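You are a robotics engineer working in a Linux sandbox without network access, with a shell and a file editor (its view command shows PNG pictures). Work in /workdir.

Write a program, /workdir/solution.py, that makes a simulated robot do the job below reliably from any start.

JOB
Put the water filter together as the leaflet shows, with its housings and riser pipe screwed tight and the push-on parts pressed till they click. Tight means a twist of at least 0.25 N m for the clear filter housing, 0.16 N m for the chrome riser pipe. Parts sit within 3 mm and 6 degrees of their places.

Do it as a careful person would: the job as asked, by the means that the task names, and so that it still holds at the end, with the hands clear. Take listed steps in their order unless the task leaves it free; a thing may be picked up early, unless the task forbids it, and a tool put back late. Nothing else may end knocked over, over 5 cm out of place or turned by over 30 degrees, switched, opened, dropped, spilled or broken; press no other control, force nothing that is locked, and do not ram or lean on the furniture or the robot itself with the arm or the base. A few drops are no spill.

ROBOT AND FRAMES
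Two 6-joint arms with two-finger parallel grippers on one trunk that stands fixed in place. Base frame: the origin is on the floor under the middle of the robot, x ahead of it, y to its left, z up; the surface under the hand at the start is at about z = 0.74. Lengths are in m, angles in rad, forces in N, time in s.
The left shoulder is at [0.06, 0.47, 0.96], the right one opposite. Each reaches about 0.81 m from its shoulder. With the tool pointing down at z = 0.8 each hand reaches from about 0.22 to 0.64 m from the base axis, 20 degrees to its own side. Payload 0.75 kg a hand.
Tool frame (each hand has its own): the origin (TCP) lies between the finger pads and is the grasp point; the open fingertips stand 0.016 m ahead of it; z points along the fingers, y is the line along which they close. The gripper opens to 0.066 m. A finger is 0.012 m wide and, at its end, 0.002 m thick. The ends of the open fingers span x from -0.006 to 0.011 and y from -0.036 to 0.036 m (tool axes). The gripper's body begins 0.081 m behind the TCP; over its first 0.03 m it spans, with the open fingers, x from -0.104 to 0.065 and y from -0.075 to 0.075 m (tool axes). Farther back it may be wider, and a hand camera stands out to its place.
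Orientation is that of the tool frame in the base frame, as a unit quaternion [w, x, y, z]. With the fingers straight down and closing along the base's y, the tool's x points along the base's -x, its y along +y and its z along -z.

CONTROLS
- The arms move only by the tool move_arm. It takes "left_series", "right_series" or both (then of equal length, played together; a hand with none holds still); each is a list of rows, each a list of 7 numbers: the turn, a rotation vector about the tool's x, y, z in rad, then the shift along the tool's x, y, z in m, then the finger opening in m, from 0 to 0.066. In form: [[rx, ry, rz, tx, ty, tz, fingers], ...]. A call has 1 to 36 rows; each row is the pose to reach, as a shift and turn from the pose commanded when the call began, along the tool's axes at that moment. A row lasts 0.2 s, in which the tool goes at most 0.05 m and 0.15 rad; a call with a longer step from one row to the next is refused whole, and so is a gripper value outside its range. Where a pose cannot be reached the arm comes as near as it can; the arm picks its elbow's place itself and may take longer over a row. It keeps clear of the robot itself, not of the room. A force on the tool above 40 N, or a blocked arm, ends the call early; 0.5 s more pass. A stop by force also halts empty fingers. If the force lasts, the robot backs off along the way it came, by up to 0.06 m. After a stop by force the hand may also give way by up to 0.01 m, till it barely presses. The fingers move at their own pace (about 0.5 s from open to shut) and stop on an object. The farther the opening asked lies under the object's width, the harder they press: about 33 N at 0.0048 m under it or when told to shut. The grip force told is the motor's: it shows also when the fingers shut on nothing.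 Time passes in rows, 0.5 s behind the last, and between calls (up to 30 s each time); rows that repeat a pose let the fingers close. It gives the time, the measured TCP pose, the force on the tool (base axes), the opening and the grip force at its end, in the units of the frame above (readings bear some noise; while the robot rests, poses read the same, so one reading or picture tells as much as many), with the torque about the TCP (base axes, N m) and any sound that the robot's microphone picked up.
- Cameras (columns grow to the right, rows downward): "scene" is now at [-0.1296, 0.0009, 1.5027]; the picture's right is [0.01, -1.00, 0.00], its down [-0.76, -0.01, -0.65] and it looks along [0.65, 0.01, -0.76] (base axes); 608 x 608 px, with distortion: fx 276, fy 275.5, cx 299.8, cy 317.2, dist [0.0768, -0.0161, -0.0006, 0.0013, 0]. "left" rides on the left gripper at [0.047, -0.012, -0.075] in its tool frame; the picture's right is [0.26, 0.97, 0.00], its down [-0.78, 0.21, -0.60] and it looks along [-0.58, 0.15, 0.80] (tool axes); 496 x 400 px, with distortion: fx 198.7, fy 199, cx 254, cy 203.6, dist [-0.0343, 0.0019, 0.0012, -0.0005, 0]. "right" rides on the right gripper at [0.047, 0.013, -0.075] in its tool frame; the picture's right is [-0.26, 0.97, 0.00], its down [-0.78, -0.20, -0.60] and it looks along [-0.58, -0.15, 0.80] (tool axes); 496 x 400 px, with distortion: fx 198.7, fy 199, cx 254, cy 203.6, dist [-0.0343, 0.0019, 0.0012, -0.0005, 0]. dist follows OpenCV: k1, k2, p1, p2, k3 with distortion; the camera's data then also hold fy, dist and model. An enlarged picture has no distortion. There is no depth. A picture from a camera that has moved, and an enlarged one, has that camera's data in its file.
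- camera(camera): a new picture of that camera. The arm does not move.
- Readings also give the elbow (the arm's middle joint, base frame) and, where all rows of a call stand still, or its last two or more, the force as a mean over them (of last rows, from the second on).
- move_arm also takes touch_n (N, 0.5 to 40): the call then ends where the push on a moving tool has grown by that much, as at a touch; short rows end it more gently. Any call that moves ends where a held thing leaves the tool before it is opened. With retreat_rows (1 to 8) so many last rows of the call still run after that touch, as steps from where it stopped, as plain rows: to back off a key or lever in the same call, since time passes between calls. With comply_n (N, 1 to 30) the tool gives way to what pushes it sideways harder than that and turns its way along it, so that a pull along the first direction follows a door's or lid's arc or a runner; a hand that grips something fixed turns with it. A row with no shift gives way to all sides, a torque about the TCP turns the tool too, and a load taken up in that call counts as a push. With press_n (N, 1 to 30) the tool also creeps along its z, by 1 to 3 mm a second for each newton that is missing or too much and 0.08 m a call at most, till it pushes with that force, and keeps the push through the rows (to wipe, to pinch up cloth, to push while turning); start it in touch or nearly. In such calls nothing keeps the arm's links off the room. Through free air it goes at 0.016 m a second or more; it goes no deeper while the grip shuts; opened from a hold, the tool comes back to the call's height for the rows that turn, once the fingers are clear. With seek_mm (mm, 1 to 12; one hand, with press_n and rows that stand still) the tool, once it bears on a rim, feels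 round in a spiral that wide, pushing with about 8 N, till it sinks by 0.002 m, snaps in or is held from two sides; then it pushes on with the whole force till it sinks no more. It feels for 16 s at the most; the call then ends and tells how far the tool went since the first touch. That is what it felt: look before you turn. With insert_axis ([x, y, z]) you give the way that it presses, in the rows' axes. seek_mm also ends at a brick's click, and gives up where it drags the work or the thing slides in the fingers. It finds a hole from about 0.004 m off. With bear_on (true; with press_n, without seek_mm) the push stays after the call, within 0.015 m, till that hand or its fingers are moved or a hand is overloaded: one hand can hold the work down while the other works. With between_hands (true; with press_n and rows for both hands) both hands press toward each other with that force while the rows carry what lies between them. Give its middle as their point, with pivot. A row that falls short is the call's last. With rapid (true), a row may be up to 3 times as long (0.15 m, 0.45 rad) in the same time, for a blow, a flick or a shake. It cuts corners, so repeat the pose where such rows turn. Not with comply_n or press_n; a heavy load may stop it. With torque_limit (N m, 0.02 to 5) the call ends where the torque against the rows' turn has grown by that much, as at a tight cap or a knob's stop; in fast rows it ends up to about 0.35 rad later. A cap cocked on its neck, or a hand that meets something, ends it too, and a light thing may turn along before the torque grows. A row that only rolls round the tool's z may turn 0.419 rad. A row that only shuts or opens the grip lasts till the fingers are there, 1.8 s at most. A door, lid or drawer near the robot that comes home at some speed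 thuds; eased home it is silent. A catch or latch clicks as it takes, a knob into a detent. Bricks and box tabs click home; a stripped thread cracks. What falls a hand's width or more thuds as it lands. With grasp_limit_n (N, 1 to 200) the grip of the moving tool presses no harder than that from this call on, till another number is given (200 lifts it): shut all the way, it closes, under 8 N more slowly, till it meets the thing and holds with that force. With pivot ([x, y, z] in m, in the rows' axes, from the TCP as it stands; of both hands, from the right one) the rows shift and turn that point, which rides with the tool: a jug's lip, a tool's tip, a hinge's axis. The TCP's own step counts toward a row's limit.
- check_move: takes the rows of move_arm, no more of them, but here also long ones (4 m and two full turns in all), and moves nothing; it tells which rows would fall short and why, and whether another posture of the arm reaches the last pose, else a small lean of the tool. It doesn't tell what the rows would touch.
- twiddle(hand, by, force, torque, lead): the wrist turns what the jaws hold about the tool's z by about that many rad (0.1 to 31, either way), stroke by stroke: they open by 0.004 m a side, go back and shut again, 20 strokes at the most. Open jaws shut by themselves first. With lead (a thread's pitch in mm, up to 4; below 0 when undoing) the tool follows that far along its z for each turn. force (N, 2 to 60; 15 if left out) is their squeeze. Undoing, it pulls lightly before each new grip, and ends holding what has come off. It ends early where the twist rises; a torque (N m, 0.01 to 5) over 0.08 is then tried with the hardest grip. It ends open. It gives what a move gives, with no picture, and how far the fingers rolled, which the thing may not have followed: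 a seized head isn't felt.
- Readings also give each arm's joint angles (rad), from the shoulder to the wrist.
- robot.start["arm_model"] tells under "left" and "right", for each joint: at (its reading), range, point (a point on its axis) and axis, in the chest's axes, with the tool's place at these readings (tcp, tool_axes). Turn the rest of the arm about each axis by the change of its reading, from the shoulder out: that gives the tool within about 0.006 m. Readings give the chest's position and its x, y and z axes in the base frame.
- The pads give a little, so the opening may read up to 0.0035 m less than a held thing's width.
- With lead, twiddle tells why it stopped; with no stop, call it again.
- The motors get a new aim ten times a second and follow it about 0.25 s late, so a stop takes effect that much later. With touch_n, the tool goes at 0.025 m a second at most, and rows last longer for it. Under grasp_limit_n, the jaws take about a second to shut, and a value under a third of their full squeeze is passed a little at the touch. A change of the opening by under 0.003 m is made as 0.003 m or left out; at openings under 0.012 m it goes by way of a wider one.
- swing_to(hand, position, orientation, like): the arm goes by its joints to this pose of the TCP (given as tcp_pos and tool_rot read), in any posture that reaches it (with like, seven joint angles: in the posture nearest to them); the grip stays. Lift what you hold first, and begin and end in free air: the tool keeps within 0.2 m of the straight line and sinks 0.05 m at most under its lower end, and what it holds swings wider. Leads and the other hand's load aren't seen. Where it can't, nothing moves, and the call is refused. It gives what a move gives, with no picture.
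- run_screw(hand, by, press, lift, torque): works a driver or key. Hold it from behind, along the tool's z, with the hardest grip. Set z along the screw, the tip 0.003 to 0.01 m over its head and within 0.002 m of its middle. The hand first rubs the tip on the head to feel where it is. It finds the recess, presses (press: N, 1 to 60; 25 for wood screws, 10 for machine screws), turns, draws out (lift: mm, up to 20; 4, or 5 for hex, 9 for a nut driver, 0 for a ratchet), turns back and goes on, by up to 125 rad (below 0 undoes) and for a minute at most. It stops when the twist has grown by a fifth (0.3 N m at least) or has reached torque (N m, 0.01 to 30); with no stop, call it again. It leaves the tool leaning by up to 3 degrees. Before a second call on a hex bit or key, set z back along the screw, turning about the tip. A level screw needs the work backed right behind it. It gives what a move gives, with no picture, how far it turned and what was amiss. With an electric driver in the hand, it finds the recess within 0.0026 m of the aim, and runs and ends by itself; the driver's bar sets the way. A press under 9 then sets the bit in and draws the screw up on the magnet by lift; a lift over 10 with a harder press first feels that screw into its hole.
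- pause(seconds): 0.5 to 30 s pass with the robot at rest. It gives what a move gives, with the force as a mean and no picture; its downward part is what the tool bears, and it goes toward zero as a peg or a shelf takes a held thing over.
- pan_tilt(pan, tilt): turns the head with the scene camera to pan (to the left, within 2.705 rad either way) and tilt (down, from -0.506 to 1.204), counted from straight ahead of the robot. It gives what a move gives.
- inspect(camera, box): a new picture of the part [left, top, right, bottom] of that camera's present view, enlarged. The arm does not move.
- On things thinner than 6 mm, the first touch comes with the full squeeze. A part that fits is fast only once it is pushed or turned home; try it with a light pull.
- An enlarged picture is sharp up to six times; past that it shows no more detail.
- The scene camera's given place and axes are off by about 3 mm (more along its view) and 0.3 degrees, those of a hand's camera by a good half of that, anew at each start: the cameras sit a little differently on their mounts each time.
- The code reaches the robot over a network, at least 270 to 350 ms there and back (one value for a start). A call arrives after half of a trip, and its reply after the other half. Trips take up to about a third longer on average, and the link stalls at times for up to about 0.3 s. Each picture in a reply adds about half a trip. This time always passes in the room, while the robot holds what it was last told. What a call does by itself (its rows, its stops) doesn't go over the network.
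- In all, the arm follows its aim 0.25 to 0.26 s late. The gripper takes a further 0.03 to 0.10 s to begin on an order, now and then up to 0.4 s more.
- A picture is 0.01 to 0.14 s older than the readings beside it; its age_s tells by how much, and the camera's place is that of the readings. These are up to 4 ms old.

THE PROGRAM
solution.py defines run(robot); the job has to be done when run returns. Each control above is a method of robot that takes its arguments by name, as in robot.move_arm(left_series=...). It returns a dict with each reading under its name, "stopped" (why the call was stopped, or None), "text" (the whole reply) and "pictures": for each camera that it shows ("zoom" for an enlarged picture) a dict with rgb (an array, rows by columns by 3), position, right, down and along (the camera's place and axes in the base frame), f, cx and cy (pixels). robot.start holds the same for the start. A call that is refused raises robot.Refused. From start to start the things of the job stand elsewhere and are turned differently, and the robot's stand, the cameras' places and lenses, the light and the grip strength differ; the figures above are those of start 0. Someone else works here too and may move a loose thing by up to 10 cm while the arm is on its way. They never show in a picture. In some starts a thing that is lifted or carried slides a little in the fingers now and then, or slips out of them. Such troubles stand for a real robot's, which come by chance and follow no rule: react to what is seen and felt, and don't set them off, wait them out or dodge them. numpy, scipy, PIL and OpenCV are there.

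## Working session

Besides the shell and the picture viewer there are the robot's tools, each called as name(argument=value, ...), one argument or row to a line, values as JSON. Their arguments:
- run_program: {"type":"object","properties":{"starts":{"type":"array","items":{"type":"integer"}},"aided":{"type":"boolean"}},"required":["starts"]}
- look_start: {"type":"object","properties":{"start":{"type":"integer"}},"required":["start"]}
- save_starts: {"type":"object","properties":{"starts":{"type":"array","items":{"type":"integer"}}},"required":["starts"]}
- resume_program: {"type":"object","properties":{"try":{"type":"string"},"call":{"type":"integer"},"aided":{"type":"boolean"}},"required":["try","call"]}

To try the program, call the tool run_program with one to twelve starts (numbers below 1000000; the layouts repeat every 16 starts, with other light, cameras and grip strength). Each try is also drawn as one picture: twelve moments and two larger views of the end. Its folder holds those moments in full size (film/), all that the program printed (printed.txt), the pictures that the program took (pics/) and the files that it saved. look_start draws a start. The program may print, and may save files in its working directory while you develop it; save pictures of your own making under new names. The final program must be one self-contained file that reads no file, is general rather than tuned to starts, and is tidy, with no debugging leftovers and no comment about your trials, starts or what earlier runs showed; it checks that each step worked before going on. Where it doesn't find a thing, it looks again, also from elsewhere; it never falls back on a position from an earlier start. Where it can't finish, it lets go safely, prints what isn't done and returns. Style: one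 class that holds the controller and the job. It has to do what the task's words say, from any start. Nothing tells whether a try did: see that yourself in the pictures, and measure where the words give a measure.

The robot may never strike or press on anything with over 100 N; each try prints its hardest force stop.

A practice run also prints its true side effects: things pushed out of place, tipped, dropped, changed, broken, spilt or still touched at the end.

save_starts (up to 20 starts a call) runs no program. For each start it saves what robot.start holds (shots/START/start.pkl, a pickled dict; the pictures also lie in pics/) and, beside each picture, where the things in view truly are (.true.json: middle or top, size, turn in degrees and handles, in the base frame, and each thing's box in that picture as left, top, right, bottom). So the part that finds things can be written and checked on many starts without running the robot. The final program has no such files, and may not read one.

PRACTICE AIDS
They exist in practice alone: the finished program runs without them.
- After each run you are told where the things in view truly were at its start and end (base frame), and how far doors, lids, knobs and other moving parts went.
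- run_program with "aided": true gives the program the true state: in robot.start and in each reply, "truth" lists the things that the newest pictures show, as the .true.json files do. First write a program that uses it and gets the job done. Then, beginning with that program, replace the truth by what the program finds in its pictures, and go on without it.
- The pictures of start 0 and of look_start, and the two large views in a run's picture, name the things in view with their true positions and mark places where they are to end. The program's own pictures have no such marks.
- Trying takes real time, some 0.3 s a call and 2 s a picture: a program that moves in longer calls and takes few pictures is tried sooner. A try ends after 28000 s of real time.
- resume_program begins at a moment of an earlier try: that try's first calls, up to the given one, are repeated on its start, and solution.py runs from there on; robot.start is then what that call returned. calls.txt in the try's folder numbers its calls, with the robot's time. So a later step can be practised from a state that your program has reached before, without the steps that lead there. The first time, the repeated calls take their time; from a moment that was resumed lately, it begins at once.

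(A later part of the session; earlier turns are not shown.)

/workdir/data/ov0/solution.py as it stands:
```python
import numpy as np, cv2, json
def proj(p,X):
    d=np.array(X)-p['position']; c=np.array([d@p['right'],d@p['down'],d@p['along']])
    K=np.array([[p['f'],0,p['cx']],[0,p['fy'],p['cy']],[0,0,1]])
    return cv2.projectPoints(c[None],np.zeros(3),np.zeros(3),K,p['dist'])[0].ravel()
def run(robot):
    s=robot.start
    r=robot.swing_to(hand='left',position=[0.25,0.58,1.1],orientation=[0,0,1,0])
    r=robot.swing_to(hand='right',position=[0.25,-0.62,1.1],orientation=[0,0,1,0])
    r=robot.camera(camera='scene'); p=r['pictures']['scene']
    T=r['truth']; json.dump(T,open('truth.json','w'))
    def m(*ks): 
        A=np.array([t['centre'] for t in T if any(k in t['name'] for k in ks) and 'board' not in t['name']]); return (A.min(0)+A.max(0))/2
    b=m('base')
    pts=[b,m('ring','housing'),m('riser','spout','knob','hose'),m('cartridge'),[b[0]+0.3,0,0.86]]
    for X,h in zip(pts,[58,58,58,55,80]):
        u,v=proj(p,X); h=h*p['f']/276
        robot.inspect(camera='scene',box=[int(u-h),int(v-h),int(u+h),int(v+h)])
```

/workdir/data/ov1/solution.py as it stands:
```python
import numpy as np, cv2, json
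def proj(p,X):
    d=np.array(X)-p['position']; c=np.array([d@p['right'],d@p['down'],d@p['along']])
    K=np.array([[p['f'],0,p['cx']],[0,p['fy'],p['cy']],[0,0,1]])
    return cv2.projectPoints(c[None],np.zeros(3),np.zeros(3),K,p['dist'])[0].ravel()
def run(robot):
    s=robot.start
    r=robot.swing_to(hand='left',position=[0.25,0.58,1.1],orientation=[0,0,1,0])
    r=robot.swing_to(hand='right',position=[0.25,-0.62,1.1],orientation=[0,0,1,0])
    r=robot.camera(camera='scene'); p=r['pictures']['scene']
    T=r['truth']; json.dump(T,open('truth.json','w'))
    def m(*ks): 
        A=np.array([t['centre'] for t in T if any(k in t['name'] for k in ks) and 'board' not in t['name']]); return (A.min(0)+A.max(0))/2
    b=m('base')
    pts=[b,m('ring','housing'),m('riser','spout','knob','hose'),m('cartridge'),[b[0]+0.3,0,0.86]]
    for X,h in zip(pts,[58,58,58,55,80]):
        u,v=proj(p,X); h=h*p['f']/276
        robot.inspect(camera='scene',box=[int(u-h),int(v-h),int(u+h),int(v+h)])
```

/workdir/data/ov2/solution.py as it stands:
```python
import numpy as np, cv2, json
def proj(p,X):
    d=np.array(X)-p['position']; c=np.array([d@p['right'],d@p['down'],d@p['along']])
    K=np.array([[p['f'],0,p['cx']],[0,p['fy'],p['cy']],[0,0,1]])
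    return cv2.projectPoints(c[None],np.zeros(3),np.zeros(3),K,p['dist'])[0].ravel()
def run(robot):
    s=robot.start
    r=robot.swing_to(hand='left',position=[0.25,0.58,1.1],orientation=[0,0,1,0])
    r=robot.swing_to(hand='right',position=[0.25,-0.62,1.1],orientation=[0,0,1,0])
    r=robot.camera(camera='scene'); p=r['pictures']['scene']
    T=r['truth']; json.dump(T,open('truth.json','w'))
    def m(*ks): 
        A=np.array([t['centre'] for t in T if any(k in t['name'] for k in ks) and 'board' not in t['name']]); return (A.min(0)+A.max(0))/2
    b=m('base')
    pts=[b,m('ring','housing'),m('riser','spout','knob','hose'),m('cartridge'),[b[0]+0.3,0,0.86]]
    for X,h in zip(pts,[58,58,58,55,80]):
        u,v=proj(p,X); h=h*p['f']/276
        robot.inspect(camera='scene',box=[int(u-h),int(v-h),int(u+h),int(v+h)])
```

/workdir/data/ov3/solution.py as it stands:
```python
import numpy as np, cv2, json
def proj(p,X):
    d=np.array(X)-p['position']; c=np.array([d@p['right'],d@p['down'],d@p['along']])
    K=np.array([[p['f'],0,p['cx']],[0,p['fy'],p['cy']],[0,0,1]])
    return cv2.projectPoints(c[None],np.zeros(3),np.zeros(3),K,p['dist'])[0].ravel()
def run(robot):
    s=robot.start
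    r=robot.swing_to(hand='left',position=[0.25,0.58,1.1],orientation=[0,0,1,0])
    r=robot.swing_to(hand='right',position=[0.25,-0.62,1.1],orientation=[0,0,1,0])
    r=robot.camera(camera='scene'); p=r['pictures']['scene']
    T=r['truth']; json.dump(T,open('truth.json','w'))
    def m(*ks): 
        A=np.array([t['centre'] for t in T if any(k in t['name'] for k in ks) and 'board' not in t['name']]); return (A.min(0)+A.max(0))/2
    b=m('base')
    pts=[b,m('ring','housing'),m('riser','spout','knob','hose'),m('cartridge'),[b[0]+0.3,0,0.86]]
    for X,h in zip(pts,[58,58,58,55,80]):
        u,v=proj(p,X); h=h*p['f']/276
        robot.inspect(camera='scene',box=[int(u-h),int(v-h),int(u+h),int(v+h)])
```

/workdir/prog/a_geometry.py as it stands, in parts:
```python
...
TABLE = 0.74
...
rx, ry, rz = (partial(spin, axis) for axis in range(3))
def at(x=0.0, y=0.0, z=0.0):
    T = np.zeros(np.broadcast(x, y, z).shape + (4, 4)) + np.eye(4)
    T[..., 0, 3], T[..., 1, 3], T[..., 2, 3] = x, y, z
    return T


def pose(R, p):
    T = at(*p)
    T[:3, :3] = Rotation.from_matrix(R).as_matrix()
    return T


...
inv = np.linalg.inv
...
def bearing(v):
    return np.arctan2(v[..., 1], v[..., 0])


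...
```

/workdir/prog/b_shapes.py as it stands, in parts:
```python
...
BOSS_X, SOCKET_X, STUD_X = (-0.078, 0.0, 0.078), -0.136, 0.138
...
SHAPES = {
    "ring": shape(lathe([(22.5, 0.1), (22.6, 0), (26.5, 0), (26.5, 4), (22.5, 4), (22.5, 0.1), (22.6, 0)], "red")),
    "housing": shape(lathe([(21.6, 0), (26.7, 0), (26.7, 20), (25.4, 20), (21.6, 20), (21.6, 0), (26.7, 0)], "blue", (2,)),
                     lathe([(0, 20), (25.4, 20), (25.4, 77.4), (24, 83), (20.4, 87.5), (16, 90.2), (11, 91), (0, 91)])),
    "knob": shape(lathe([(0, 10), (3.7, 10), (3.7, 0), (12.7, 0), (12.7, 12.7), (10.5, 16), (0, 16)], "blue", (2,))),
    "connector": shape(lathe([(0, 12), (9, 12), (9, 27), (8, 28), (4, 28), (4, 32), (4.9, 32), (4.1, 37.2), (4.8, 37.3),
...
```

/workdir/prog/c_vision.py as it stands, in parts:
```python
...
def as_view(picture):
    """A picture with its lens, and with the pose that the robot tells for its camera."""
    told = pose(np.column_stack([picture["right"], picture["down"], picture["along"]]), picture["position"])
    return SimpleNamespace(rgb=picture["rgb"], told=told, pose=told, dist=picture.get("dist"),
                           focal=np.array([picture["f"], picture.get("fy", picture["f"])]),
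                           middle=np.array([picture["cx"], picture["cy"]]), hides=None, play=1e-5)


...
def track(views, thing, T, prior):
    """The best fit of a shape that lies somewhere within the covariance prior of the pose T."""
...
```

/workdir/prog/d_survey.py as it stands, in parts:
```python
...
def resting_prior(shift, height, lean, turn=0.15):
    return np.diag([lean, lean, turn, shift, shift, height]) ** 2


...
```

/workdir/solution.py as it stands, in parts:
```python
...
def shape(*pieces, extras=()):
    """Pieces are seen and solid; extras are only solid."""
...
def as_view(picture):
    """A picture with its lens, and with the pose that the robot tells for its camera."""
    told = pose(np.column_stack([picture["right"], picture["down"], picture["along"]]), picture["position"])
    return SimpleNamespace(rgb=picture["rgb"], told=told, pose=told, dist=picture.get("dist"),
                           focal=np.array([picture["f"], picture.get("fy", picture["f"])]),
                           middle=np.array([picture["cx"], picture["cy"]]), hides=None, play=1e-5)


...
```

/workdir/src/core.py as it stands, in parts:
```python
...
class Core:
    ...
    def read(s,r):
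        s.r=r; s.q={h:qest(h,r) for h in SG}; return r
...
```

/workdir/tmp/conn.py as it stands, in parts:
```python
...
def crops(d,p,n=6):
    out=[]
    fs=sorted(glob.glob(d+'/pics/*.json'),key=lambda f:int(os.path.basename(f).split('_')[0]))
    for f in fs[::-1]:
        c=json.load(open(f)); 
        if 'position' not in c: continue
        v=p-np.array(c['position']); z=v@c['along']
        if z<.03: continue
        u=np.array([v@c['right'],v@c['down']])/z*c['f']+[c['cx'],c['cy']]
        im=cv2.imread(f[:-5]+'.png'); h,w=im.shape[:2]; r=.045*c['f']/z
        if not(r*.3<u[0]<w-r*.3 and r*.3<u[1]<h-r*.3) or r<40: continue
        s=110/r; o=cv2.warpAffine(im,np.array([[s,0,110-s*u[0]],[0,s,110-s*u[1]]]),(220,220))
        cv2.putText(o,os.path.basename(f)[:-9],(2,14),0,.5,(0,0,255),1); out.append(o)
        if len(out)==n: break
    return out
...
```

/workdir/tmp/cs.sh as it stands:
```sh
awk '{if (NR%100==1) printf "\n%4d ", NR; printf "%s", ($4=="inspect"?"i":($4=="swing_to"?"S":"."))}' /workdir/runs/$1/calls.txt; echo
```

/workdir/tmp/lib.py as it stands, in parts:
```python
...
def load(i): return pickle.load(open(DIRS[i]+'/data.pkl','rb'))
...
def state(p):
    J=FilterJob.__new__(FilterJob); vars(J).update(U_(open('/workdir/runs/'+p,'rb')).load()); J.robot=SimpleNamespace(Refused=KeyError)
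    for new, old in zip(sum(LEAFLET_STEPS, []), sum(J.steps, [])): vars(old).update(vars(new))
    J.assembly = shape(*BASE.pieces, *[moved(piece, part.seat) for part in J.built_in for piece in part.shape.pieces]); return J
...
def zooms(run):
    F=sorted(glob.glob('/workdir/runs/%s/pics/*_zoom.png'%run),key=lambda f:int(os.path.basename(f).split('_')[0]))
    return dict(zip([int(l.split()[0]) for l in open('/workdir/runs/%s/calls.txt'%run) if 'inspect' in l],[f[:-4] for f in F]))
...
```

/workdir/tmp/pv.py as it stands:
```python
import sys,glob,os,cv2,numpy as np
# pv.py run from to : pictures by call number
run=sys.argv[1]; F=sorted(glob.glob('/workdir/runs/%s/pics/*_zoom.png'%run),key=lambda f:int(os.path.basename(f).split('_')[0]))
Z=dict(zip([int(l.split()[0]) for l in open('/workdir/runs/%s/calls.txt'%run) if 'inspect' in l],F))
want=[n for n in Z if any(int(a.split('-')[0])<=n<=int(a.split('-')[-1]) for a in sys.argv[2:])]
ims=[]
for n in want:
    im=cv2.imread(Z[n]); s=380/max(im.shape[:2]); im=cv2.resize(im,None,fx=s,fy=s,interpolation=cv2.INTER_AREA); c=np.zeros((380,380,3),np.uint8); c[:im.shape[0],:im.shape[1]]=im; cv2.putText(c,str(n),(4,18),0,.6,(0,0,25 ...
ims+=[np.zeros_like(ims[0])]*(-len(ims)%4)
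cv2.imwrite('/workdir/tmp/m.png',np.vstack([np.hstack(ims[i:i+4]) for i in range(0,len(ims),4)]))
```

run_program(
  starts=[116,117,118,119,120,121,123,124,131,138],
)

```text
start 116: the program ran to its end; ended at 2094 s after 1099 calls; force stops 0; side effects: none; picture: runs/064_start116/film.png
truly, at the start (base frame, m): white filter base middle [0.535, -0.057, 0.764], turned -168.0 degrees; red seal ring middle [0.398, 0.327, 0.757], turned 90.0 degrees; white sediment cartridge middle [0.566, -0.345, 0.788], turned -151.0 degrees; red seal ring middle [0.398, 0.249, 0.757], turned 90.0 degrees; black carbon cartridge middle [0.608, -0.468, 0.788], turned -157.0 degrees; red seal ring middle [0.399, 0.171, 0.757], turned 90.0 degrees; green mineral cartridge middle [0.681, -0.245, 0.78], turned 32.0 degrees; clear filter housing middle [0.528, 0.328, 0.793], turned 90.0 degrees; clear filter housing middle [0.528, 0.25, 0.793], turned 90.0 degrees; clear filter housing middle [0.529, 0.172, 0.793], turned 90.0 degrees; chrome riser pipe middle [0.517, -0.285, 0.761], turned 74.0 degrees; chrome swivel spout middle [0.489, -0.456, 0.757], turned 164.0 degrees; blue tap knob middle [0.372, -0.392, 0.756], turned 168.0 degrees; orange hose connector middle [0.446, -0.384, 0.757], turned -71.0 degrees; beige cartridge board middle [0.49, -0.372, 0.751], turned -92.0 degrees; green housing board middle [0.468, 0.249, 0.747], turned -90.0 degrees
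truly, at the end (base frame, m): white filter base middle [0.512, -0.008, 0.764], turned -147.0 degrees; red seal ring middle [0.578, 0.035, 0.772], turned 34.0 degrees; white sediment cartridge middle [0.578, 0.035, 0.81], turned -44.0 degrees; red seal ring middle [0.512, -0.007, 0.772], turned 5.0 degrees; black carbon cartridge middle [0.512, -0.008, 0.81], turned -172.0 degrees; red seal ring middle [0.447, -0.05, 0.772], turned 58.0 degrees; green mineral cartridge middle [0.447, -0.05, 0.81], turned 6.0 degrees; clear filter housing middle [0.512, -0.008, 0.819], turned 42.0 degrees; clear filter housing middle [0.447, -0.05, 0.819], turned 42.0 degrees; clear filter housing middle [0.578, 0.035, 0.819], turned -28.0 degrees; chrome riser pipe middle [0.397, -0.083, 0.814], turned -83.0 degrees; chrome swivel spout middle [0.383, -0.062, 0.865], turned -147.0 degrees; blue tap knob middle [0.397, -0.083, 0.882], turned 169.0 degrees; orange hose connector middle [0.627, 0.066, 0.794], turned 73.0 degrees
Trying again: stopped in row 8 (left hand): the held thing left the tool; the commanded pose is now the measured one.
Trying again: the housing isn't where it was.
The water filter is assembled.

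start 117: the program ran to its end; ended at 2270 s after 1252 calls; force stops 0; side effects: none; picture: runs/064_start117/film.png
truly, at the start (base frame, m): white filter base middle [0.533, 0.02, 0.764], turned 172.0 degrees; red seal ring middle [0.41, 0.338, 0.757], turned 98.0 degrees; white sediment cartridge middle [0.794, -0.376, 0.78], turned -6.0 degrees; red seal ring middle [0.42, 0.261, 0.757], turned 98.0 degrees; black carbon cartridge middle [0.687, -0.308, 0.78], turned -133.0 degrees; red seal ring middle [0.43, 0.184, 0.757], turned 98.0 degrees; green mineral cartridge middle [0.674, -0.238, 0.78], turned -116.0 degrees; clear filter housing middle [0.516, 0.336, 0.774], turned -21.0 degrees; clear filter housing middle [0.549, 0.278, 0.793], turned 98.0 degrees; clear filter housing middle [0.559, 0.201, 0.793], turned 98.0 degrees; chrome riser pipe middle [0.526, -0.259, 0.759], turned -140.0 degrees; chrome swivel spout middle [0.356, -0.383, 0.757], turned 68.0 degrees; blue tap knob middle [0.417, -0.214, 0.756], turned 17.0 degrees; orange hose connector middle [0.375, -0.432, 0.76], turned -5.0 degrees; beige cartridge board middle [0.476, -0.321, 0.751], turned -94.0 degrees; green housing board middle [0.489, 0.27, 0.747], turned -82.0 degrees
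truly, at the end (base frame, m): white filter base middle [0.512, -0.035, 0.764], turned 146.0 degrees; red seal ring middle [0.578, -0.079, 0.772], turned 59.0 degrees; white sediment cartridge middle [0.576, -0.079, 0.81], turned 94.0 degrees; red seal ring middle [0.448, 0.008, 0.772], turned 60.0 degrees; black carbon cartridge middle [0.512, -0.035, 0.81], turned -137.0 degrees; red seal ring middle [0.513, -0.035, 0.772], turned 35.0 degrees; green mineral cartridge middle [0.447, 0.008, 0.81], turned -120.0 degrees; clear filter housing middle [0.577, -0.079, 0.819], turned 158.0 degrees; clear filter housing middle [0.448, 0.009, 0.819], turned 27.0 degrees; clear filter housing middle [0.512, -0.035, 0.819], turned -47.0 degrees; chrome riser pipe middle [0.398, 0.043, 0.814], turned 166.0 degrees; chrome swivel spout middle [0.412, 0.063, 0.865], turned 146.0 degrees; blue tap knob middle [0.398, 0.043, 0.882], turned 41.0 degrees
The water filter is assembled.

start 118: the program ran to its end; ended at 1723 s after 896 calls; force stops 0; side effects: none; picture: runs/064_start118/film.png
truly, at the start (base frame, m): white filter base middle [0.372, 0.029, 0.764], turned -112.0 degrees; red seal ring middle [0.299, 0.423, 0.757], turned 88.0 degrees; white sediment cartridge middle [0.485, -0.203, 0.788], turned 96.0 degrees; red seal ring middle [0.297, 0.345, 0.757], turned 88.0 degrees; black carbon cartridge middle [0.583, -0.177, 0.78], turned 4.0 degrees; red seal ring middle [0.294, 0.267, 0.757], turned 88.0 degrees; green mineral cartridge middle [0.508, -0.128, 0.78], turned -63.0 degrees; clear filter housing middle [0.429, 0.419, 0.793], turned 88.0 degrees; clear filter housing middle [0.427, 0.341, 0.793], turned 88.0 degrees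; clear filter housing middle [0.424, 0.263, 0.793], turned 88.0 degrees; chrome riser pipe middle [0.328, -0.297, 0.759], turned 53.0 degrees; chrome swivel spout middle [0.383, -0.248, 0.757], turned -38.0 degrees; blue tap knob middle [0.375, -0.395, 0.756], turned 9.0 degrees; orange hose connector middle [0.399, -0.307, 0.757], turned 154.0 degrees; green housing board middle [0.367, 0.343, 0.747], turned -92.0 degrees; water filter leaflet middle [0.728, 0.128, 0.873], turned -77.0 degrees
truly, at the end (base frame, m): white filter base middle [0.371, 0.029, 0.764], turned -112.0 degrees; red seal ring middle [0.371, 0.028, 0.772], turned -145.0 degrees; white sediment cartridge middle [0.401, 0.102, 0.81], turned 58.0 degrees; red seal ring middle [0.4, 0.101, 0.772], turned -144.0 degrees; black carbon cartridge middle [0.371, 0.029, 0.81], turned 27.0 degrees; red seal ring middle [0.342, -0.044, 0.772], turned 2.0 degrees; green mineral cartridge middle [0.342, -0.044, 0.81], turned 82.0 degrees; clear filter housing middle [0.371, 0.029, 0.819], turned -74.0 degrees; clear filter housing middle [0.401, 0.101, 0.819], turned -31.0 degrees; clear filter housing middle [0.342, -0.043, 0.819], turned -30.0 degrees; chrome riser pipe middle [0.319, -0.099, 0.814], turned -72.0 degrees; chrome swivel spout middle [0.297, -0.09, 0.865], turned -113.0 degrees; blue tap knob middle [0.319, -0.099, 0.882], turned -54.0 degrees; orange hose connector middle [0.423, 0.155, 0.794], turned -10.0 degrees; green housing board middle [0.363, 0.341, 0.747], turned -92.0 degrees
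The water filter is assembled.

start 119: the program ran to its end; ended at 2179 s after 1150 calls; force stops 0; side effects: none; picture: runs/064_start119/film.png
truly, at the start (base frame, m): white filter base middle [0.488, 0.139, 0.764], turned -174.0 degrees; red seal ring middle [0.355, 0.446, 0.757], turned 85.0 degrees; white sediment cartridge middle [0.712, -0.298, 0.78], turned 47.0 degrees; red seal ring middle [0.349, 0.369, 0.757], turned 85.0 degrees; black carbon cartridge middle [0.567, -0.366, 0.788], turned 8.0 degrees; red seal ring middle [0.343, 0.291, 0.757], turned 85.0 degrees; green mineral cartridge middle [0.641, -0.265, 0.78], turned -38.0 degrees; clear filter housing middle [0.485, 0.436, 0.793], turned 85.0 degrees; clear filter housing middle [0.479, 0.358, 0.793], turned 85.0 degrees; clear filter housing middle [0.472, 0.28, 0.793], turned 85.0 degrees; chrome riser pipe middle [0.461, -0.299, 0.759], turned -98.0 degrees; chrome swivel spout middle [0.405, -0.325, 0.757], turned 104.0 degrees; blue tap knob middle [0.337, -0.388, 0.756], turned 83.0 degrees; orange hose connector middle [0.442, -0.214, 0.757], turned 117.0 degrees; beige cartridge board middle [0.434, -0.301, 0.751], turned -86.0 degrees; green housing board middle [0.419, 0.363, 0.747], turned -95.0 degrees
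truly, at the end (base frame, m): white filter base middle [0.492, 0.099, 0.764], turned -157.0 degrees; red seal ring middle [0.563, 0.129, 0.772], turned 17.0 degrees; white sediment cartridge middle [0.563, 0.13, 0.81], turned -21.0 degrees; red seal ring middle [0.42, 0.068, 0.772], turned -88.0 degrees; black carbon cartridge middle [0.492, 0.099, 0.81], turned 6.0 degrees; red seal ring middle [0.492, 0.101, 0.772], turned -28.0 degrees; green mineral cartridge middle [0.42, 0.069, 0.81], turned -15.0 degrees; clear filter housing middle [0.563, 0.13, 0.819], turned 159.0 degrees; clear filter housing middle [0.492, 0.099, 0.819], turned 9.0 degrees; clear filter housing middle [0.42, 0.069, 0.819], turned -77.0 degrees; chrome riser pipe middle [0.365, 0.045, 0.814], turned 107.0 degrees; chrome swivel spout middle [0.355, 0.067, 0.865], turned -157.0 degrees; blue tap knob middle [0.365, 0.045, 0.882], turned 33.0 degrees; orange hose connector middle [0.617, 0.153, 0.794], turned -27.0 degrees
Trying again: the connector isn't in the fingers.
The water filter is assembled.

start 120: the program ran to its end; ended at 2153 s after 1158 calls; force stops 1, the hardest at 40 N; side effects: none; picture: runs/064_start120/film.png
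truly, at the start (base frame, m): white filter base middle [0.48, -0.066, 0.764], turned 160.0 degrees; red seal ring middle [0.38, 0.377, 0.757], turned 82.0 degrees; white sediment cartridge middle [0.704, -0.374, 0.78], turned 69.0 degrees; red seal ring middle [0.369, 0.3, 0.757], turned 82.0 degrees; black carbon cartridge middle [0.629, -0.218, 0.78], turned -23.0 degrees; red seal ring middle [0.359, 0.223, 0.757], turned 82.0 degrees; green mineral cartridge middle [0.654, -0.293, 0.754], turned 95.0 degrees; clear filter housing middle [0.509, 0.36, 0.793], turned 82.0 degrees; clear filter housing middle [0.452, 0.294, 0.774], turned 1.0 degrees; clear filter housing middle [0.487, 0.205, 0.793], turned 82.0 degrees; chrome riser pipe middle [0.476, -0.257, 0.759], turned -146.0 degrees; chrome swivel spout middle [0.404, -0.383, 0.757], turned 97.0 degrees; blue tap knob middle [0.362, -0.278, 0.756], turned 11.0 degrees; orange hose connector middle [0.317, -0.401, 0.757], turned 137.0 degrees; green housing board middle [0.439, 0.291, 0.747], turned -98.0 degrees
truly, at the end (base frame, m): white filter base middle [0.469, -0.083, 0.764], turned 155.0 degrees; red seal ring middle [0.539, -0.115, 0.772], turned 1.0 degrees; white sediment cartridge middle [0.54, -0.116, 0.81], turned 47.0 degrees; red seal ring middle [0.468, -0.082, 0.772], turned -15.0 degrees; black carbon cartridge middle [0.469, -0.082, 0.81], turned -47.0 degrees; red seal ring middle [0.398, -0.05, 0.772], turned 62.0 degrees; green mineral cartridge middle [0.398, -0.05, 0.81], turned -57.0 degrees; clear filter housing middle [0.469, -0.083, 0.819], turned 111.0 degrees; clear filter housing middle [0.539, -0.116, 0.819], turned 79.0 degrees; clear filter housing middle [0.398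, -0.05, 0.819], turned -67.0 degrees; chrome riser pipe middle [0.344, -0.024, 0.814], turned 168.0 degrees; chrome swivel spout middle [0.354, -0.002, 0.865], turned 155.0 degrees; blue tap knob middle [0.344, -0.024, 0.882], turned 71.0 degrees
Trying again: the ring isn't home.
Trying again: stopped in row 5 (right hand): the force on the tool passed its limit at 40 N (the readings are from after the stop); the commanded pose is now the measured one.
The water filter is assembled.

start 121: the program ran to its end; ended at 2163 s after 1156 calls; force stops 0; side effects: none; picture: runs/064_start121/film.png
truly, at the start (base frame, m): white filter base middle [0.447, -0.037, 0.764], turned -23.0 degrees; red seal ring middle [0.375, 0.36, 0.757], turned 83.0 degrees; white sediment cartridge middle [0.644, -0.259, 0.78], turned 7.0 degrees; red seal ring middle [0.366, 0.283, 0.757], turned 83.0 degrees; black carbon cartridge middle [0.525, -0.291, 0.788], turned 69.0 degrees; red seal ring middle [0.356, 0.206, 0.757], turned 83.0 degrees; green mineral cartridge middle [0.669, -0.354, 0.78], turned 101.0 degrees; clear filter housing middle [0.504, 0.344, 0.793], turned 83.0 degrees; clear filter housing middle [0.494, 0.267, 0.793], turned 83.0 degrees; clear filter housing middle [0.485, 0.189, 0.793], turned 83.0 degrees; chrome riser pipe middle [0.533, -0.421, 0.76], turned -132.0 degrees; chrome swivel spout middle [0.337, -0.405, 0.757], turned -173.0 degrees; blue tap knob middle [0.461, -0.383, 0.756], turned 17.0 degrees; orange hose connector middle [0.372, -0.256, 0.757], turned 50.0 degrees; beige cartridge board middle [0.431, -0.317, 0.751], turned -91.0 degrees; green housing board middle [0.435, 0.274, 0.747], turned -97.0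 degrees
truly, at the end (base frame, m): white filter base middle [0.442, -0.053, 0.764], turned -30.0 degrees; red seal ring middle [0.51, -0.093, 0.772], turned 10.0 degrees; white sediment cartridge middle [0.374, -0.014, 0.81], turned -22.0 degrees; red seal ring middle [0.374, -0.015, 0.772], turned 52.0 degrees; black carbon cartridge middle [0.442, -0.053, 0.81], turned 54.0 degrees; red seal ring middle [0.442, -0.054, 0.772], turned 51.0 degrees; green mineral cartridge middle [0.51, -0.091, 0.81], turned 88.0 degrees; clear filter housing middle [0.442, -0.053, 0.819], turned 136.0 degrees; clear filter housing middle [0.51, -0.092, 0.819], turned 77.0 degrees; clear filter housing middle [0.374, -0.015, 0.819], turned -86.0 degrees; chrome riser pipe middle [0.562, -0.122, 0.814], turned -101.0 degrees; chrome swivel spout middle [0.55, -0.143, 0.865], turned -29.0 degrees; blue tap knob middle [0.562, -0.122, 0.882], turned -45.0 degrees; orange hose connector middle [0.324, 0.014, 0.794], turned -114.0 degrees
The water filter is assembled.

start 123: the program ran to its end; ended at 1874 s after 1012 calls; force stops 0; side effects: none; picture: runs/064_start123/film.png
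truly, at the start (base frame, m): white filter base middle [0.475, 0.081, 0.764], turned -134.0 degrees; red seal ring middle [0.37, 0.479, 0.757], turned 88.0 degrees; white sediment cartridge middle [0.522, -0.192, 0.788], turned 70.0 degrees; red seal ring middle [0.368, 0.401, 0.757], turned 88.0 degrees; black carbon cartridge middle [0.52, -0.305, 0.788], turned -75.0 degrees; red seal ring middle [0.365, 0.323, 0.757], turned 87.0 degrees; green mineral cartridge middle [0.676, -0.268, 0.78], turned 105.0 degrees; clear filter housing middle [0.5, 0.475, 0.793], turned 88.0 degrees; clear filter housing middle [0.498, 0.397, 0.793], turned 88.0 degrees; clear filter housing middle [0.445, 0.338, 0.774], turned 136.0 degrees; chrome riser pipe middle [0.35, -0.314, 0.759], turned -174.0 degrees; chrome swivel spout middle [0.345, -0.22, 0.757], turned -35.0 degrees; blue tap knob middle [0.444, -0.241, 0.756], turned -41.0 degrees; orange hose connector middle [0.533, -0.355, 0.76], turned -9.0 degrees; beige cartridge board middle [0.439, -0.242, 0.751], turned -87.0 degrees; green housing board middle [0.438, 0.399, 0.747], turned -92.0 degrees
truly, at the end (base frame, m): white filter base middle [0.474, 0.081, 0.764], turned -134.0 degrees; red seal ring middle [0.474, 0.081, 0.772], turned -1.0 degrees; white sediment cartridge middle [0.528, 0.137, 0.81], turned 72.0 degrees; red seal ring middle [0.42, 0.025, 0.772], turned -2.0 degrees; black carbon cartridge middle [0.475, 0.081, 0.81], turned -118.0 degrees; red seal ring middle [0.528, 0.137, 0.772], turned 12.0 degrees; green mineral cartridge middle [0.42, 0.024, 0.81], turned 107.0 degrees; clear filter housing middle [0.529, 0.137, 0.819], turned -79.0 degrees; clear filter housing middle [0.42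, 0.025, 0.819], turned -5.0 degrees; clear filter housing middle [0.474, 0.081, 0.819], turned 117.0 degrees; chrome riser pipe middle [0.378, -0.019, 0.814], turned -103.0 degrees; chrome swivel spout middle [0.361, -0.002, 0.865], turned -134.0 degrees; blue tap knob middle [0.378, -0.019, 0.882], turned -26.0 degrees; orange hose connector middle [0.569, 0.178, 0.794], turned 103.0 degrees; green housing board middle [0.438, 0.399, 0.747], turned -92.0 degrees
The water filter is assembled.

start 124: the program ran to its end; ended at 2159 s after 1164 calls; force stops 0; side effects: none; picture: runs/064_start124/film.png
truly, at the start (base frame, m): white filter base middle [0.476, -0.03, 0.764], turned 163.0 degrees; red seal ring middle [0.35, 0.333, 0.757], turned 100.0 degrees; white sediment cartridge middle [0.692, -0.312, 0.78], turned -151.0 degrees; red seal ring middle [0.364, 0.256, 0.757], turned 100.0 degrees; black carbon cartridge middle [0.541, -0.25, 0.788], turned 48.0 degrees; red seal ring middle [0.378, 0.179, 0.757], turned 100.0 degrees; green mineral cartridge middle [0.648, -0.245, 0.78], turned 109.0 degrees; clear filter housing middle [0.478, 0.355, 0.793], turned 100.0 degrees; clear filter housing middle [0.492, 0.279, 0.793], turned 100.0 degrees; clear filter housing middle [0.471, 0.2, 0.774], turned 150.0 degrees; chrome riser pipe middle [0.316, -0.272, 0.759], turned -55.0 degrees; chrome swivel spout middle [0.46, -0.366, 0.757], turned 81.0 degrees; blue tap knob middle [0.37, -0.215, 0.756], turned -42.0 degrees; orange hose connector middle [0.457, -0.427, 0.76], turned -57.0 degrees; beige cartridge board middle [0.415, -0.31, 0.751], turned -87.0 degrees; green housing board middle [0.433, 0.268, 0.747], turned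 -80.0 degrees
truly, at the end (base frame, m): white filter base middle [0.475, -0.034, 0.764], turned 163.0 degrees; red seal ring middle [0.55, -0.056, 0.772], turned -13.0 degrees; white sediment cartridge middle [0.55, -0.056, 0.81], turned -121.0 degrees; red seal ring middle [0.4, -0.012, 0.772], turned 63.0 degrees; black carbon cartridge middle [0.475, -0.034, 0.81], turned 91.0 degrees; red seal ring middle [0.475, -0.035, 0.772], turned 62.0 degrees; green mineral cartridge middle [0.4, -0.011, 0.81], turned 93.0 degrees; clear filter housing middle [0.475, -0.034, 0.819], turned 169.0 degrees; clear filter housing middle [0.4, -0.012, 0.819], turned 146.0 degrees; clear filter housing middle [0.549, -0.056, 0.819], turned -106.0 degrees; chrome riser pipe middle [0.343, 0.006, 0.814], turned -174.0 degrees; chrome swivel spout middle [0.349, 0.029, 0.865], turned 164.0 degrees; blue tap knob middle [0.343, 0.006, 0.882], turned -45.0 degrees
Trying again: stopped in row 8 (left hand): the held thing left the tool; the commanded pose is now the measured one.
The water filter is assembled.

start 131: the program ran to its end; ended at 2453 s after 1333 calls; force stops 0; side effects: none; picture: runs/064_start131/film.png
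truly, at the start (base frame, m): white filter base middle [0.57, -0.076, 0.764], turned 25.0 degrees; red seal ring middle [0.496, 0.364, 0.757], turned 78.0 degrees; white sediment cartridge middle [0.674, -0.413, 0.788], turned -72.0 degrees; red seal ring middle [0.479, 0.288, 0.757], turned 78.0 degrees; black carbon cartridge middle [0.811, -0.379, 0.78], turned -66.0 degrees; red seal ring middle [0.463, 0.211, 0.757], turned 78.0 degrees; green mineral cartridge middle [0.665, -0.344, 0.788], turned 172.0 degrees; clear filter housing middle [0.608, 0.352, 0.776], turned -76.0 degrees; clear filter housing middle [0.606, 0.26, 0.793], turned 78.0 degrees; clear filter housing middle [0.565, 0.195, 0.774], turned 15.0 degrees; chrome riser pipe middle [0.51, -0.252, 0.759], turned 135.0 degrees; chrome swivel spout middle [0.431, -0.435, 0.758], turned -137.0 degrees; blue tap knob middle [0.48, -0.32, 0.756], turned 158.0 degrees; orange hose connector middle [0.605, -0.361, 0.757], turned 47.0 degrees; beige cartridge board middle [0.555, -0.332, 0.751], turned -90.0 degrees
truly, at the end (base frame, m): white filter base middle [0.514, -0.008, 0.764], turned 57.0 degrees; white sediment cartridge middle [0.471, -0.073, 0.81], turned -14.0 degrees; red seal ring middle [0.471, -0.073, 0.772], turned 6.0 degrees; black carbon cartridge middle [0.513, -0.008, 0.81], turned -83.0 degrees; red seal ring middle [0.556, 0.057, 0.772], turned 71.0 degrees; green mineral cartridge middle [0.556, 0.058, 0.81], turned -85.0 degrees; clear filter housing middle [0.471, -0.073, 0.819], turned 130.0 degrees; clear filter housing middle [0.514, -0.008, 0.819], turned 24.0 degrees; clear filter housing middle [0.556, 0.057, 0.819], turned 112.0 degrees; chrome riser pipe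 middle [0.589, 0.108, 0.814], turned 114.0 degrees; chrome swivel spout middle [0.608, 0.093, 0.865], turned 52.0 degrees; blue tap knob middle [0.589, 0.108, 0.882], turned 81.0 degrees; orange hose connector middle [0.439, -0.122, 0.794], turned -161.0 degrees
The water filter is assembled.

start 138: the program ran to its end; ended at 2300 s after 1301 calls; force stops 0; side effects: none; picture: runs/064_start138/film.png
truly, at the start (base frame, m): white filter base middle [0.462, 0.039, 0.764], turned 23.0 degrees; red seal ring middle [0.361, 0.455, 0.757], turned 91.0 degrees; white sediment cartridge middle [0.646, -0.173, 0.78], turned 114.0 degrees; red seal ring middle [0.362, 0.377, 0.757], turned 91.0 degrees; black carbon cartridge middle [0.534, -0.128, 0.78], turned -10.0 degrees; red seal ring middle [0.364, 0.299, 0.757], turned 91.0 degrees; green mineral cartridge middle [0.54, -0.208, 0.788], turned 108.0 degrees; clear filter housing middle [0.451, 0.451, 0.774], turned -179.0 degrees; clear filter housing middle [0.462, 0.379, 0.774], turned 163.0 degrees; clear filter housing middle [0.494, 0.301, 0.793], turned 91.0 degrees; chrome riser pipe middle [0.316, -0.314, 0.759], turned -11.0 degrees; chrome swivel spout middle [0.318, -0.409, 0.757], turned -39.0 degrees; blue tap knob middle [0.392, -0.339, 0.756], turned -38.0 degrees; orange hose connector middle [0.319, -0.196, 0.76], turned -174.0 degrees; green housing board middle [0.432, 0.378, 0.747], turned -89.0 degrees; beige cartridge board middle [0.422, -0.311, 0.751], turned -89.0 degrees
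truly, at the end (base frame, m): white filter base middle [0.445, 0.076, 0.764], turned 39.0 degrees; red seal ring middle [0.385, 0.026, 0.772], turned 128.0 degrees; white sediment cartridge middle [0.384, 0.027, 0.81], turned 93.0 degrees; red seal ring middle [0.445, 0.076, 0.772], turned 126.0 degrees; black carbon cartridge middle [0.444, 0.076, 0.81], turned 29.0 degrees; red seal ring middle [0.505, 0.125, 0.772], turned 128.0 degrees; green mineral cartridge middle [0.505, 0.125, 0.81], turned 102.0 degrees; clear filter housing middle [0.445, 0.076, 0.819], turned 139.0 degrees; clear filter housing middle [0.384, 0.026, 0.819], turned -130.0 degrees; clear filter housing middle [0.505, 0.125, 0.819], turned 5.0 degrees; chrome riser pipe middle [0.551, 0.163, 0.814], turned -83.0 degrees; chrome swivel spout middle [0.567, 0.144, 0.865], turned 39.0 degrees; blue tap knob middle [0.551, 0.163, 0.882], turned -76.0 degrees; orange hose connector middle [0.339, -0.011, 0.794], turned -70.0 degrees
The water filter is assembled.
```

```bash
cd /workdir && cmp solution.py runs/064_start131/solution.py; cat > tmp/vv.py <<'EOF'
import json,glob,cv2,numpy as np,os,sys
def crops(d,p,n,hand,rad,red=150):
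    out=[]
    fs=sorted(glob.glob(d+'/pics/*.json'),key=lambda f:int(os.path.basename(f).split('_')[0]))
    for f in fs[::-1]:
        c=json.load(open(f))
        if 'position' not in c or (hand and c['position'][2]>1.4): continue
        v=p-np.array(c['position']); z=v@c['along']
        if z<.03: continue
        u=np.array([v@c['right'],v@c['down']])/z*c['f']+[c['cx'],c['cy']]
        im=cv2.imread(f[:-5]+'.png'); h,w=im.shape[:2]; r=rad*c['f']/z
        if not(r*.5<u[0]<w-r*.5 and r*.5<u[1]<h-r*.5) or r<35: continue
        s=100/r; o=cv2.warpAffine(im,np.array([[s,0,100-s*u[0]],[0,s,100-s*u[1]]]),(200,200))
        hsv=cv2.cvtColor(o,cv2.COLOR_BGR2HSV)
        if (((hsv[...,0]<13)|(hsv[...,0]>170))&(hsv[...,1]>170)&(hsv[...,2]>60)).sum()<red or (not red and np.median(hsv[50:150,50:150,2])<80): continue
        cv2.putText(o,d[-3:]+':'+os.path.basename(f)[:-9],(2,14),0,.5,(0,0,255),1); out.append(o)
        if len(out)==n: break
    return np.hstack(out+[np.zeros((200,200,3),np.uint8)]*(n-len(out)))
def conn(d,x,y,a):
    a=np.radians(a); p=np.array([x-.136*np.cos(a),y-.136*np.sin(a),.79]); return np.hstack([crops(d,p,3,True,.04),crops(d,p,2,False,.04,0)])
def ring(d,x,y): return crops(d,np.array([x,y,.775]),5,False,.04)
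cv2.imwrite('tmp/v.png',np.vstack(eval(sys.argv[1])))
EOF
python tmp/vv.py "[conn('runs/064_start117',.512,-.035,146),conn('runs/064_start120',.469,-.083,155),ring('runs/064_start131',.514,-.008)]"; bash tmp/cs.sh 064_start131 | tail -3
```

```text
1101 ..........i....................i....................i.....................iii.......................
1201 i............iii.ii...........ii........ii...........iii...iii..........iii.ii........ii.........ii.
1301 .........iii.iii............iii..
```

View /workdir/tmp/v.png

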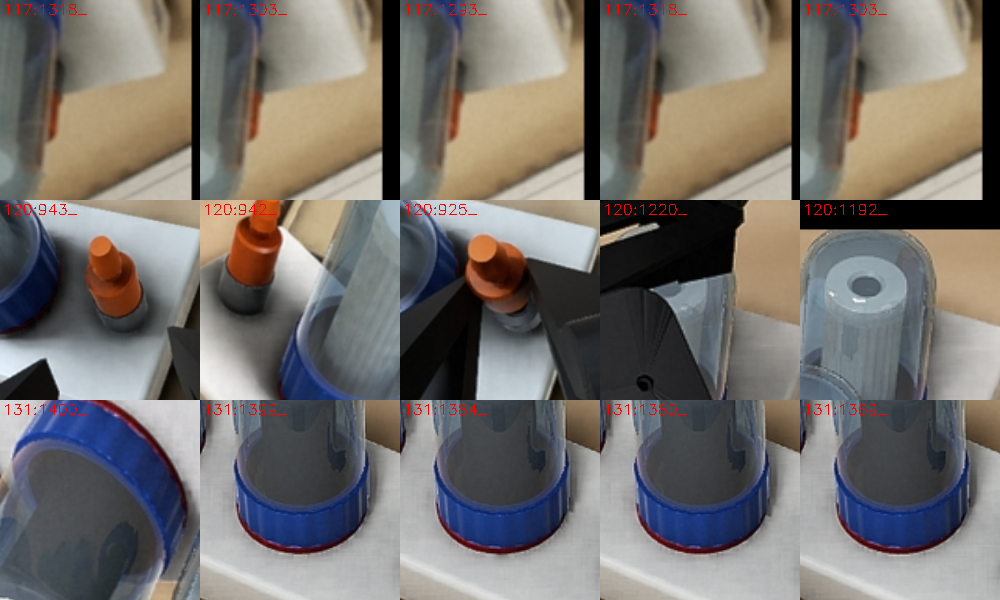

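```bash
cd /workdir && cat > tmp/sp.py <<'EOF'
exec(open('/workdir/tmp/lib.py').read())
run='064_start131'; J=state('051_start51/st/'+sorted(os.listdir('/workdir/runs/051_start51/st'))[-1])
B=at(.514,-.008,TABLE)@rz(np.radians(56.9))
def view(n):
    p=zooms(run)[n]; d=json.load(open(p+'.json')); d['rgb']=np.array(Image.open(p+'.png').convert('RGB')); v=as_view(d); v.pose=v.told; v.play=1e-5; v.hides=None; v.camera='scene'; return v
ims=[]
for n,z in ((1254,.136),(1260,.125),(1273,.1065),(1329,.1065)):
    v=view(n); f=track([v],J.assembly,B,resting_prior(.005,.005,.01,.02)); T=f.pose@at(STUD_X,0,z)
    g=track([v],SHAPES['spout'],T,resting_prior(.002,.001,.01,.15)); S=inv(f.pose)@g.pose
    print(n,'base q%.2f yaw %.1f'%(f.quality,np.degrees(bearing(f.pose[:3,0]))),'spout q%.2f'%g.quality,S[:3,3]*1000,'yaw %.1f'%np.degrees(bearing(S[:3,0])))
EOF
python tmp/sp.py; python tmp/pv.py 064_start131 1254-1256 1260-1262 1273-1275 1329-1331
```

```text
1254 base q0.50 yaw 57.1 spout q0.33 [138.4  -2.2 135.8] yaw -9.0
1260 base q0.49 yaw 57.1 spout q0.33 [139.1  -2.4 125.4] yaw -4.1
1273 base q0.49 yaw 57.0 spout q0.53 [137.5   0.6 105.8] yaw -3.5
1329 base q0.48 yaw 57.1 spout q0.37 [137.7   0.4 106. ] yaw -3.5
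```

View /workdir/tmp/m.png

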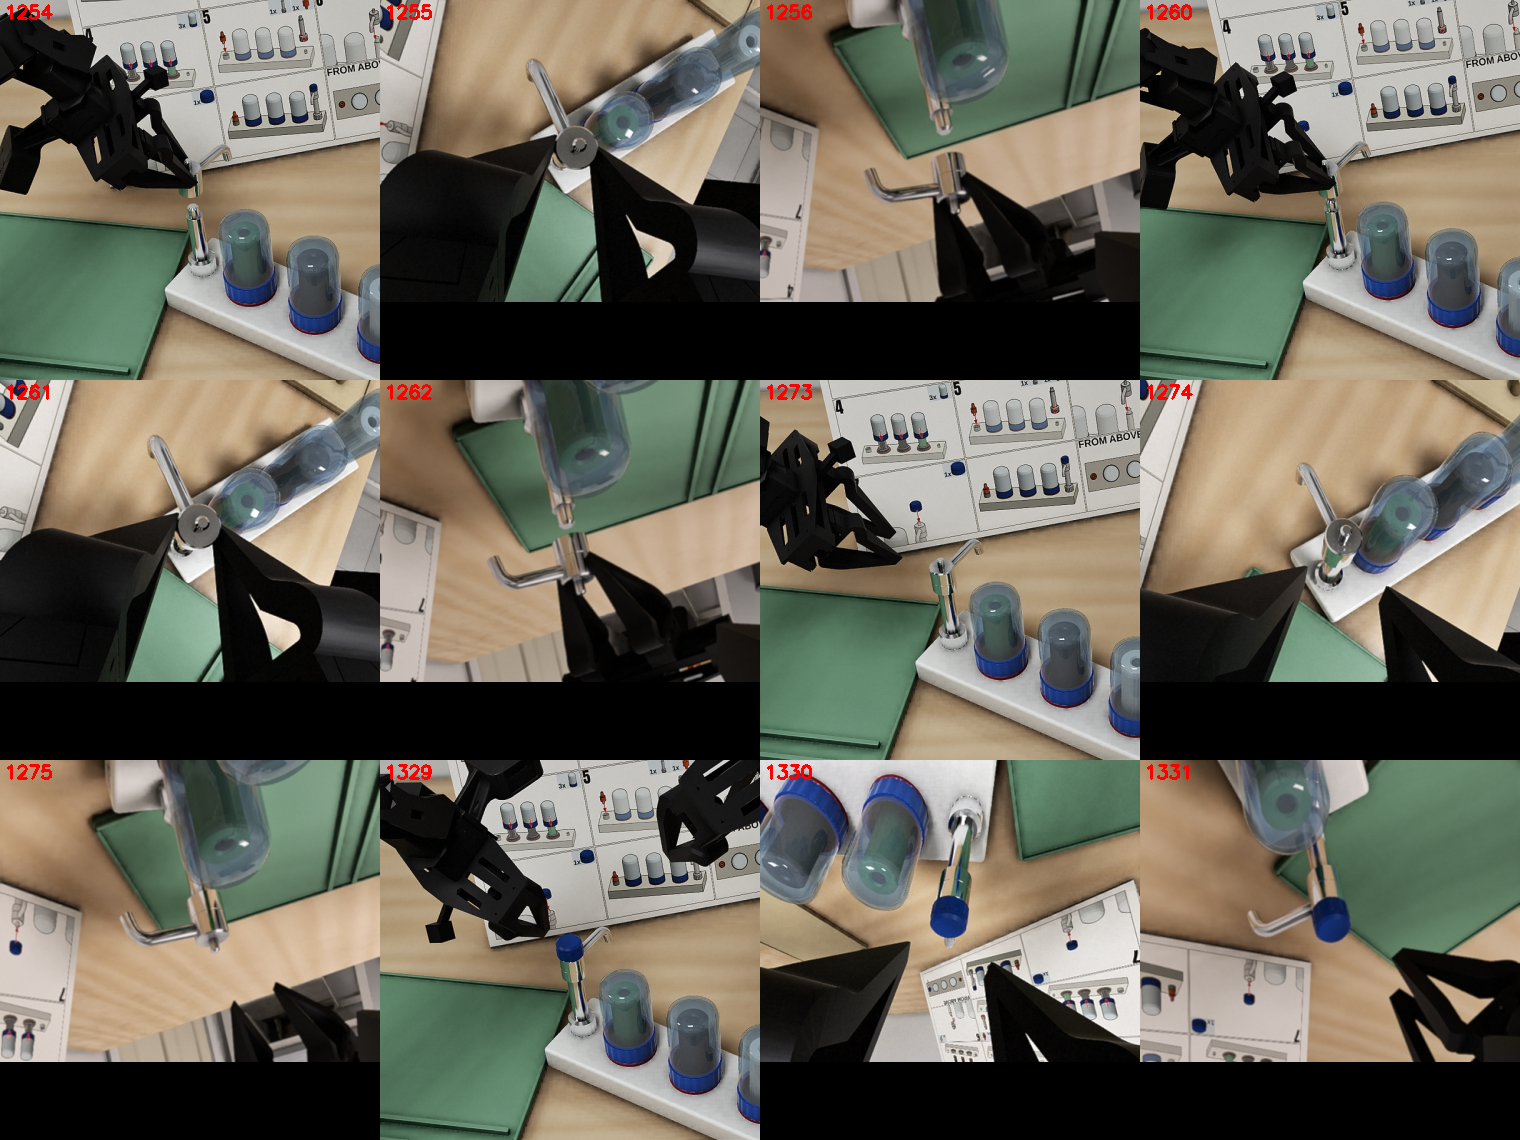

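```bash
cd /workdir; ls -l --time-style=full-iso runs/064_start1{16,31}/{solution.py,film.png} | cut -c25-; grep -n "^def track" -B1 -A42 prog/c_vision.py; grep -n "^def resting_prior" -A4 prog/*.py
```

```text
 865383 1970-01-01 00:00:00.000000000 +0000 runs/064_start116/film.png
 104507 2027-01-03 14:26:52.920642130 +0000 runs/064_start116/solution.py
 899875 1970-01-01 00:00:00.000000000 +0000 runs/064_start131/film.png
 104507 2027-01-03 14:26:39.475772759 +0000 runs/064_start131/solution.py
166-
167:def track(views, thing, T, prior):
168-    """The best fit of a shape that lies somewhere within the covariance prior of the pose T."""
169-    centre = apply(T, thing.centre)
170-    count = int(min(30, (np.trace(prior[:3, :3]) * thing.radius ** 2) / 0.002 ** 2))
171-    turns = np.random.default_rng(0).multivariate_normal(np.zeros(6), prior, count)
172-    poses = [T] + [about(centre, nudge(turn)) @ T for turn in turns]
173-    reach = 0.004 + 2 * np.sqrt(np.linalg.eigvalsh(prior[3:, 3:]).max())
174-    starts = [(T, None)]
175-    for k, view in enumerate(views):
176-        scale = scale_at(view, centre)
177-        matches = search(view, thing, poses, reach * scale, max(2, scale * 0.0008))
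178-        starts += [(guess, {k: shift}) for _, guess, shift in matches[:1 + 2 // len(views)]]
179-    return max((fit(views, thing, T, prior, *start) for start in starts), key=lambda result: result.quality)
180-
181-
182-def plan_view(views):
183-    """Joins pictures of one camera into one that looks straight down on the table."""
184-    eye, step, size = views[0].pose[:3, 3], 0.0008, (1700, 1000)
185-    plan = as_view({"rgb": None, "position": eye, "right": [0, -1, 0], "down": [-1, 0, 0], "along": [0, 0, -1],
186-                    "f": (eye[2] - TABLE) / step, "cx": (0.68 - eye[1]) / step, "cy": (0.98 - eye[0]) / step})
187-    along, across = ((np.arange(count // 10) * 10 + 4.5) * step for count in (size[1], size[0]))
188-    coarse = grid(0.98 - along, 0.68 - across, [TABLE])
189-    plan.rgb, total = np.zeros((*size[::-1], 3), np.uint8), np.zeros(size[::-1], np.float32)
190-    for view in views:
191-        pixels = cv2.resize(project(view, coarse).reshape(size[1] // 10, -1, 2).astype(np.float32), size)
192-        border = np.minimum(pixels, np.float32(view.rgb.shape[1::-1]) - pixels).min(2)
193-        weight = np.clip(border - 3, 0, 1 if view is views[-1] else 40) ** 2
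194-        part, shared = cv2.remap(view.rgb, pixels, None, cv2.INTER_CUBIC), (total * weight)[::8, ::8] > 0
195-        gain = np.median((plan.rgb[::8, ::8][shared] + 1.0) / (part[::8, ::8][shared] + 1.0)) if shared.any() else 1
196-        plan.rgb = cv2.blendLinear(plan.rgb, cv2.convertScaleAbs(part, alpha=gain), total, weight)
197-        total += weight
198-    plan.rgb[total == 0] = UNSEEN
199-    return plan
prog/d_survey.py:124:def resting_prior(shift, height, lean, turn=0.15):
prog/d_survey.py-125-    return np.diag([lean, lean, turn, shift, shift, height]) ** 2
prog/d_survey.py-126-
prog/d_survey.py-127-
prog/d_survey.py-128-def slid(view, thing, T, shift):
```

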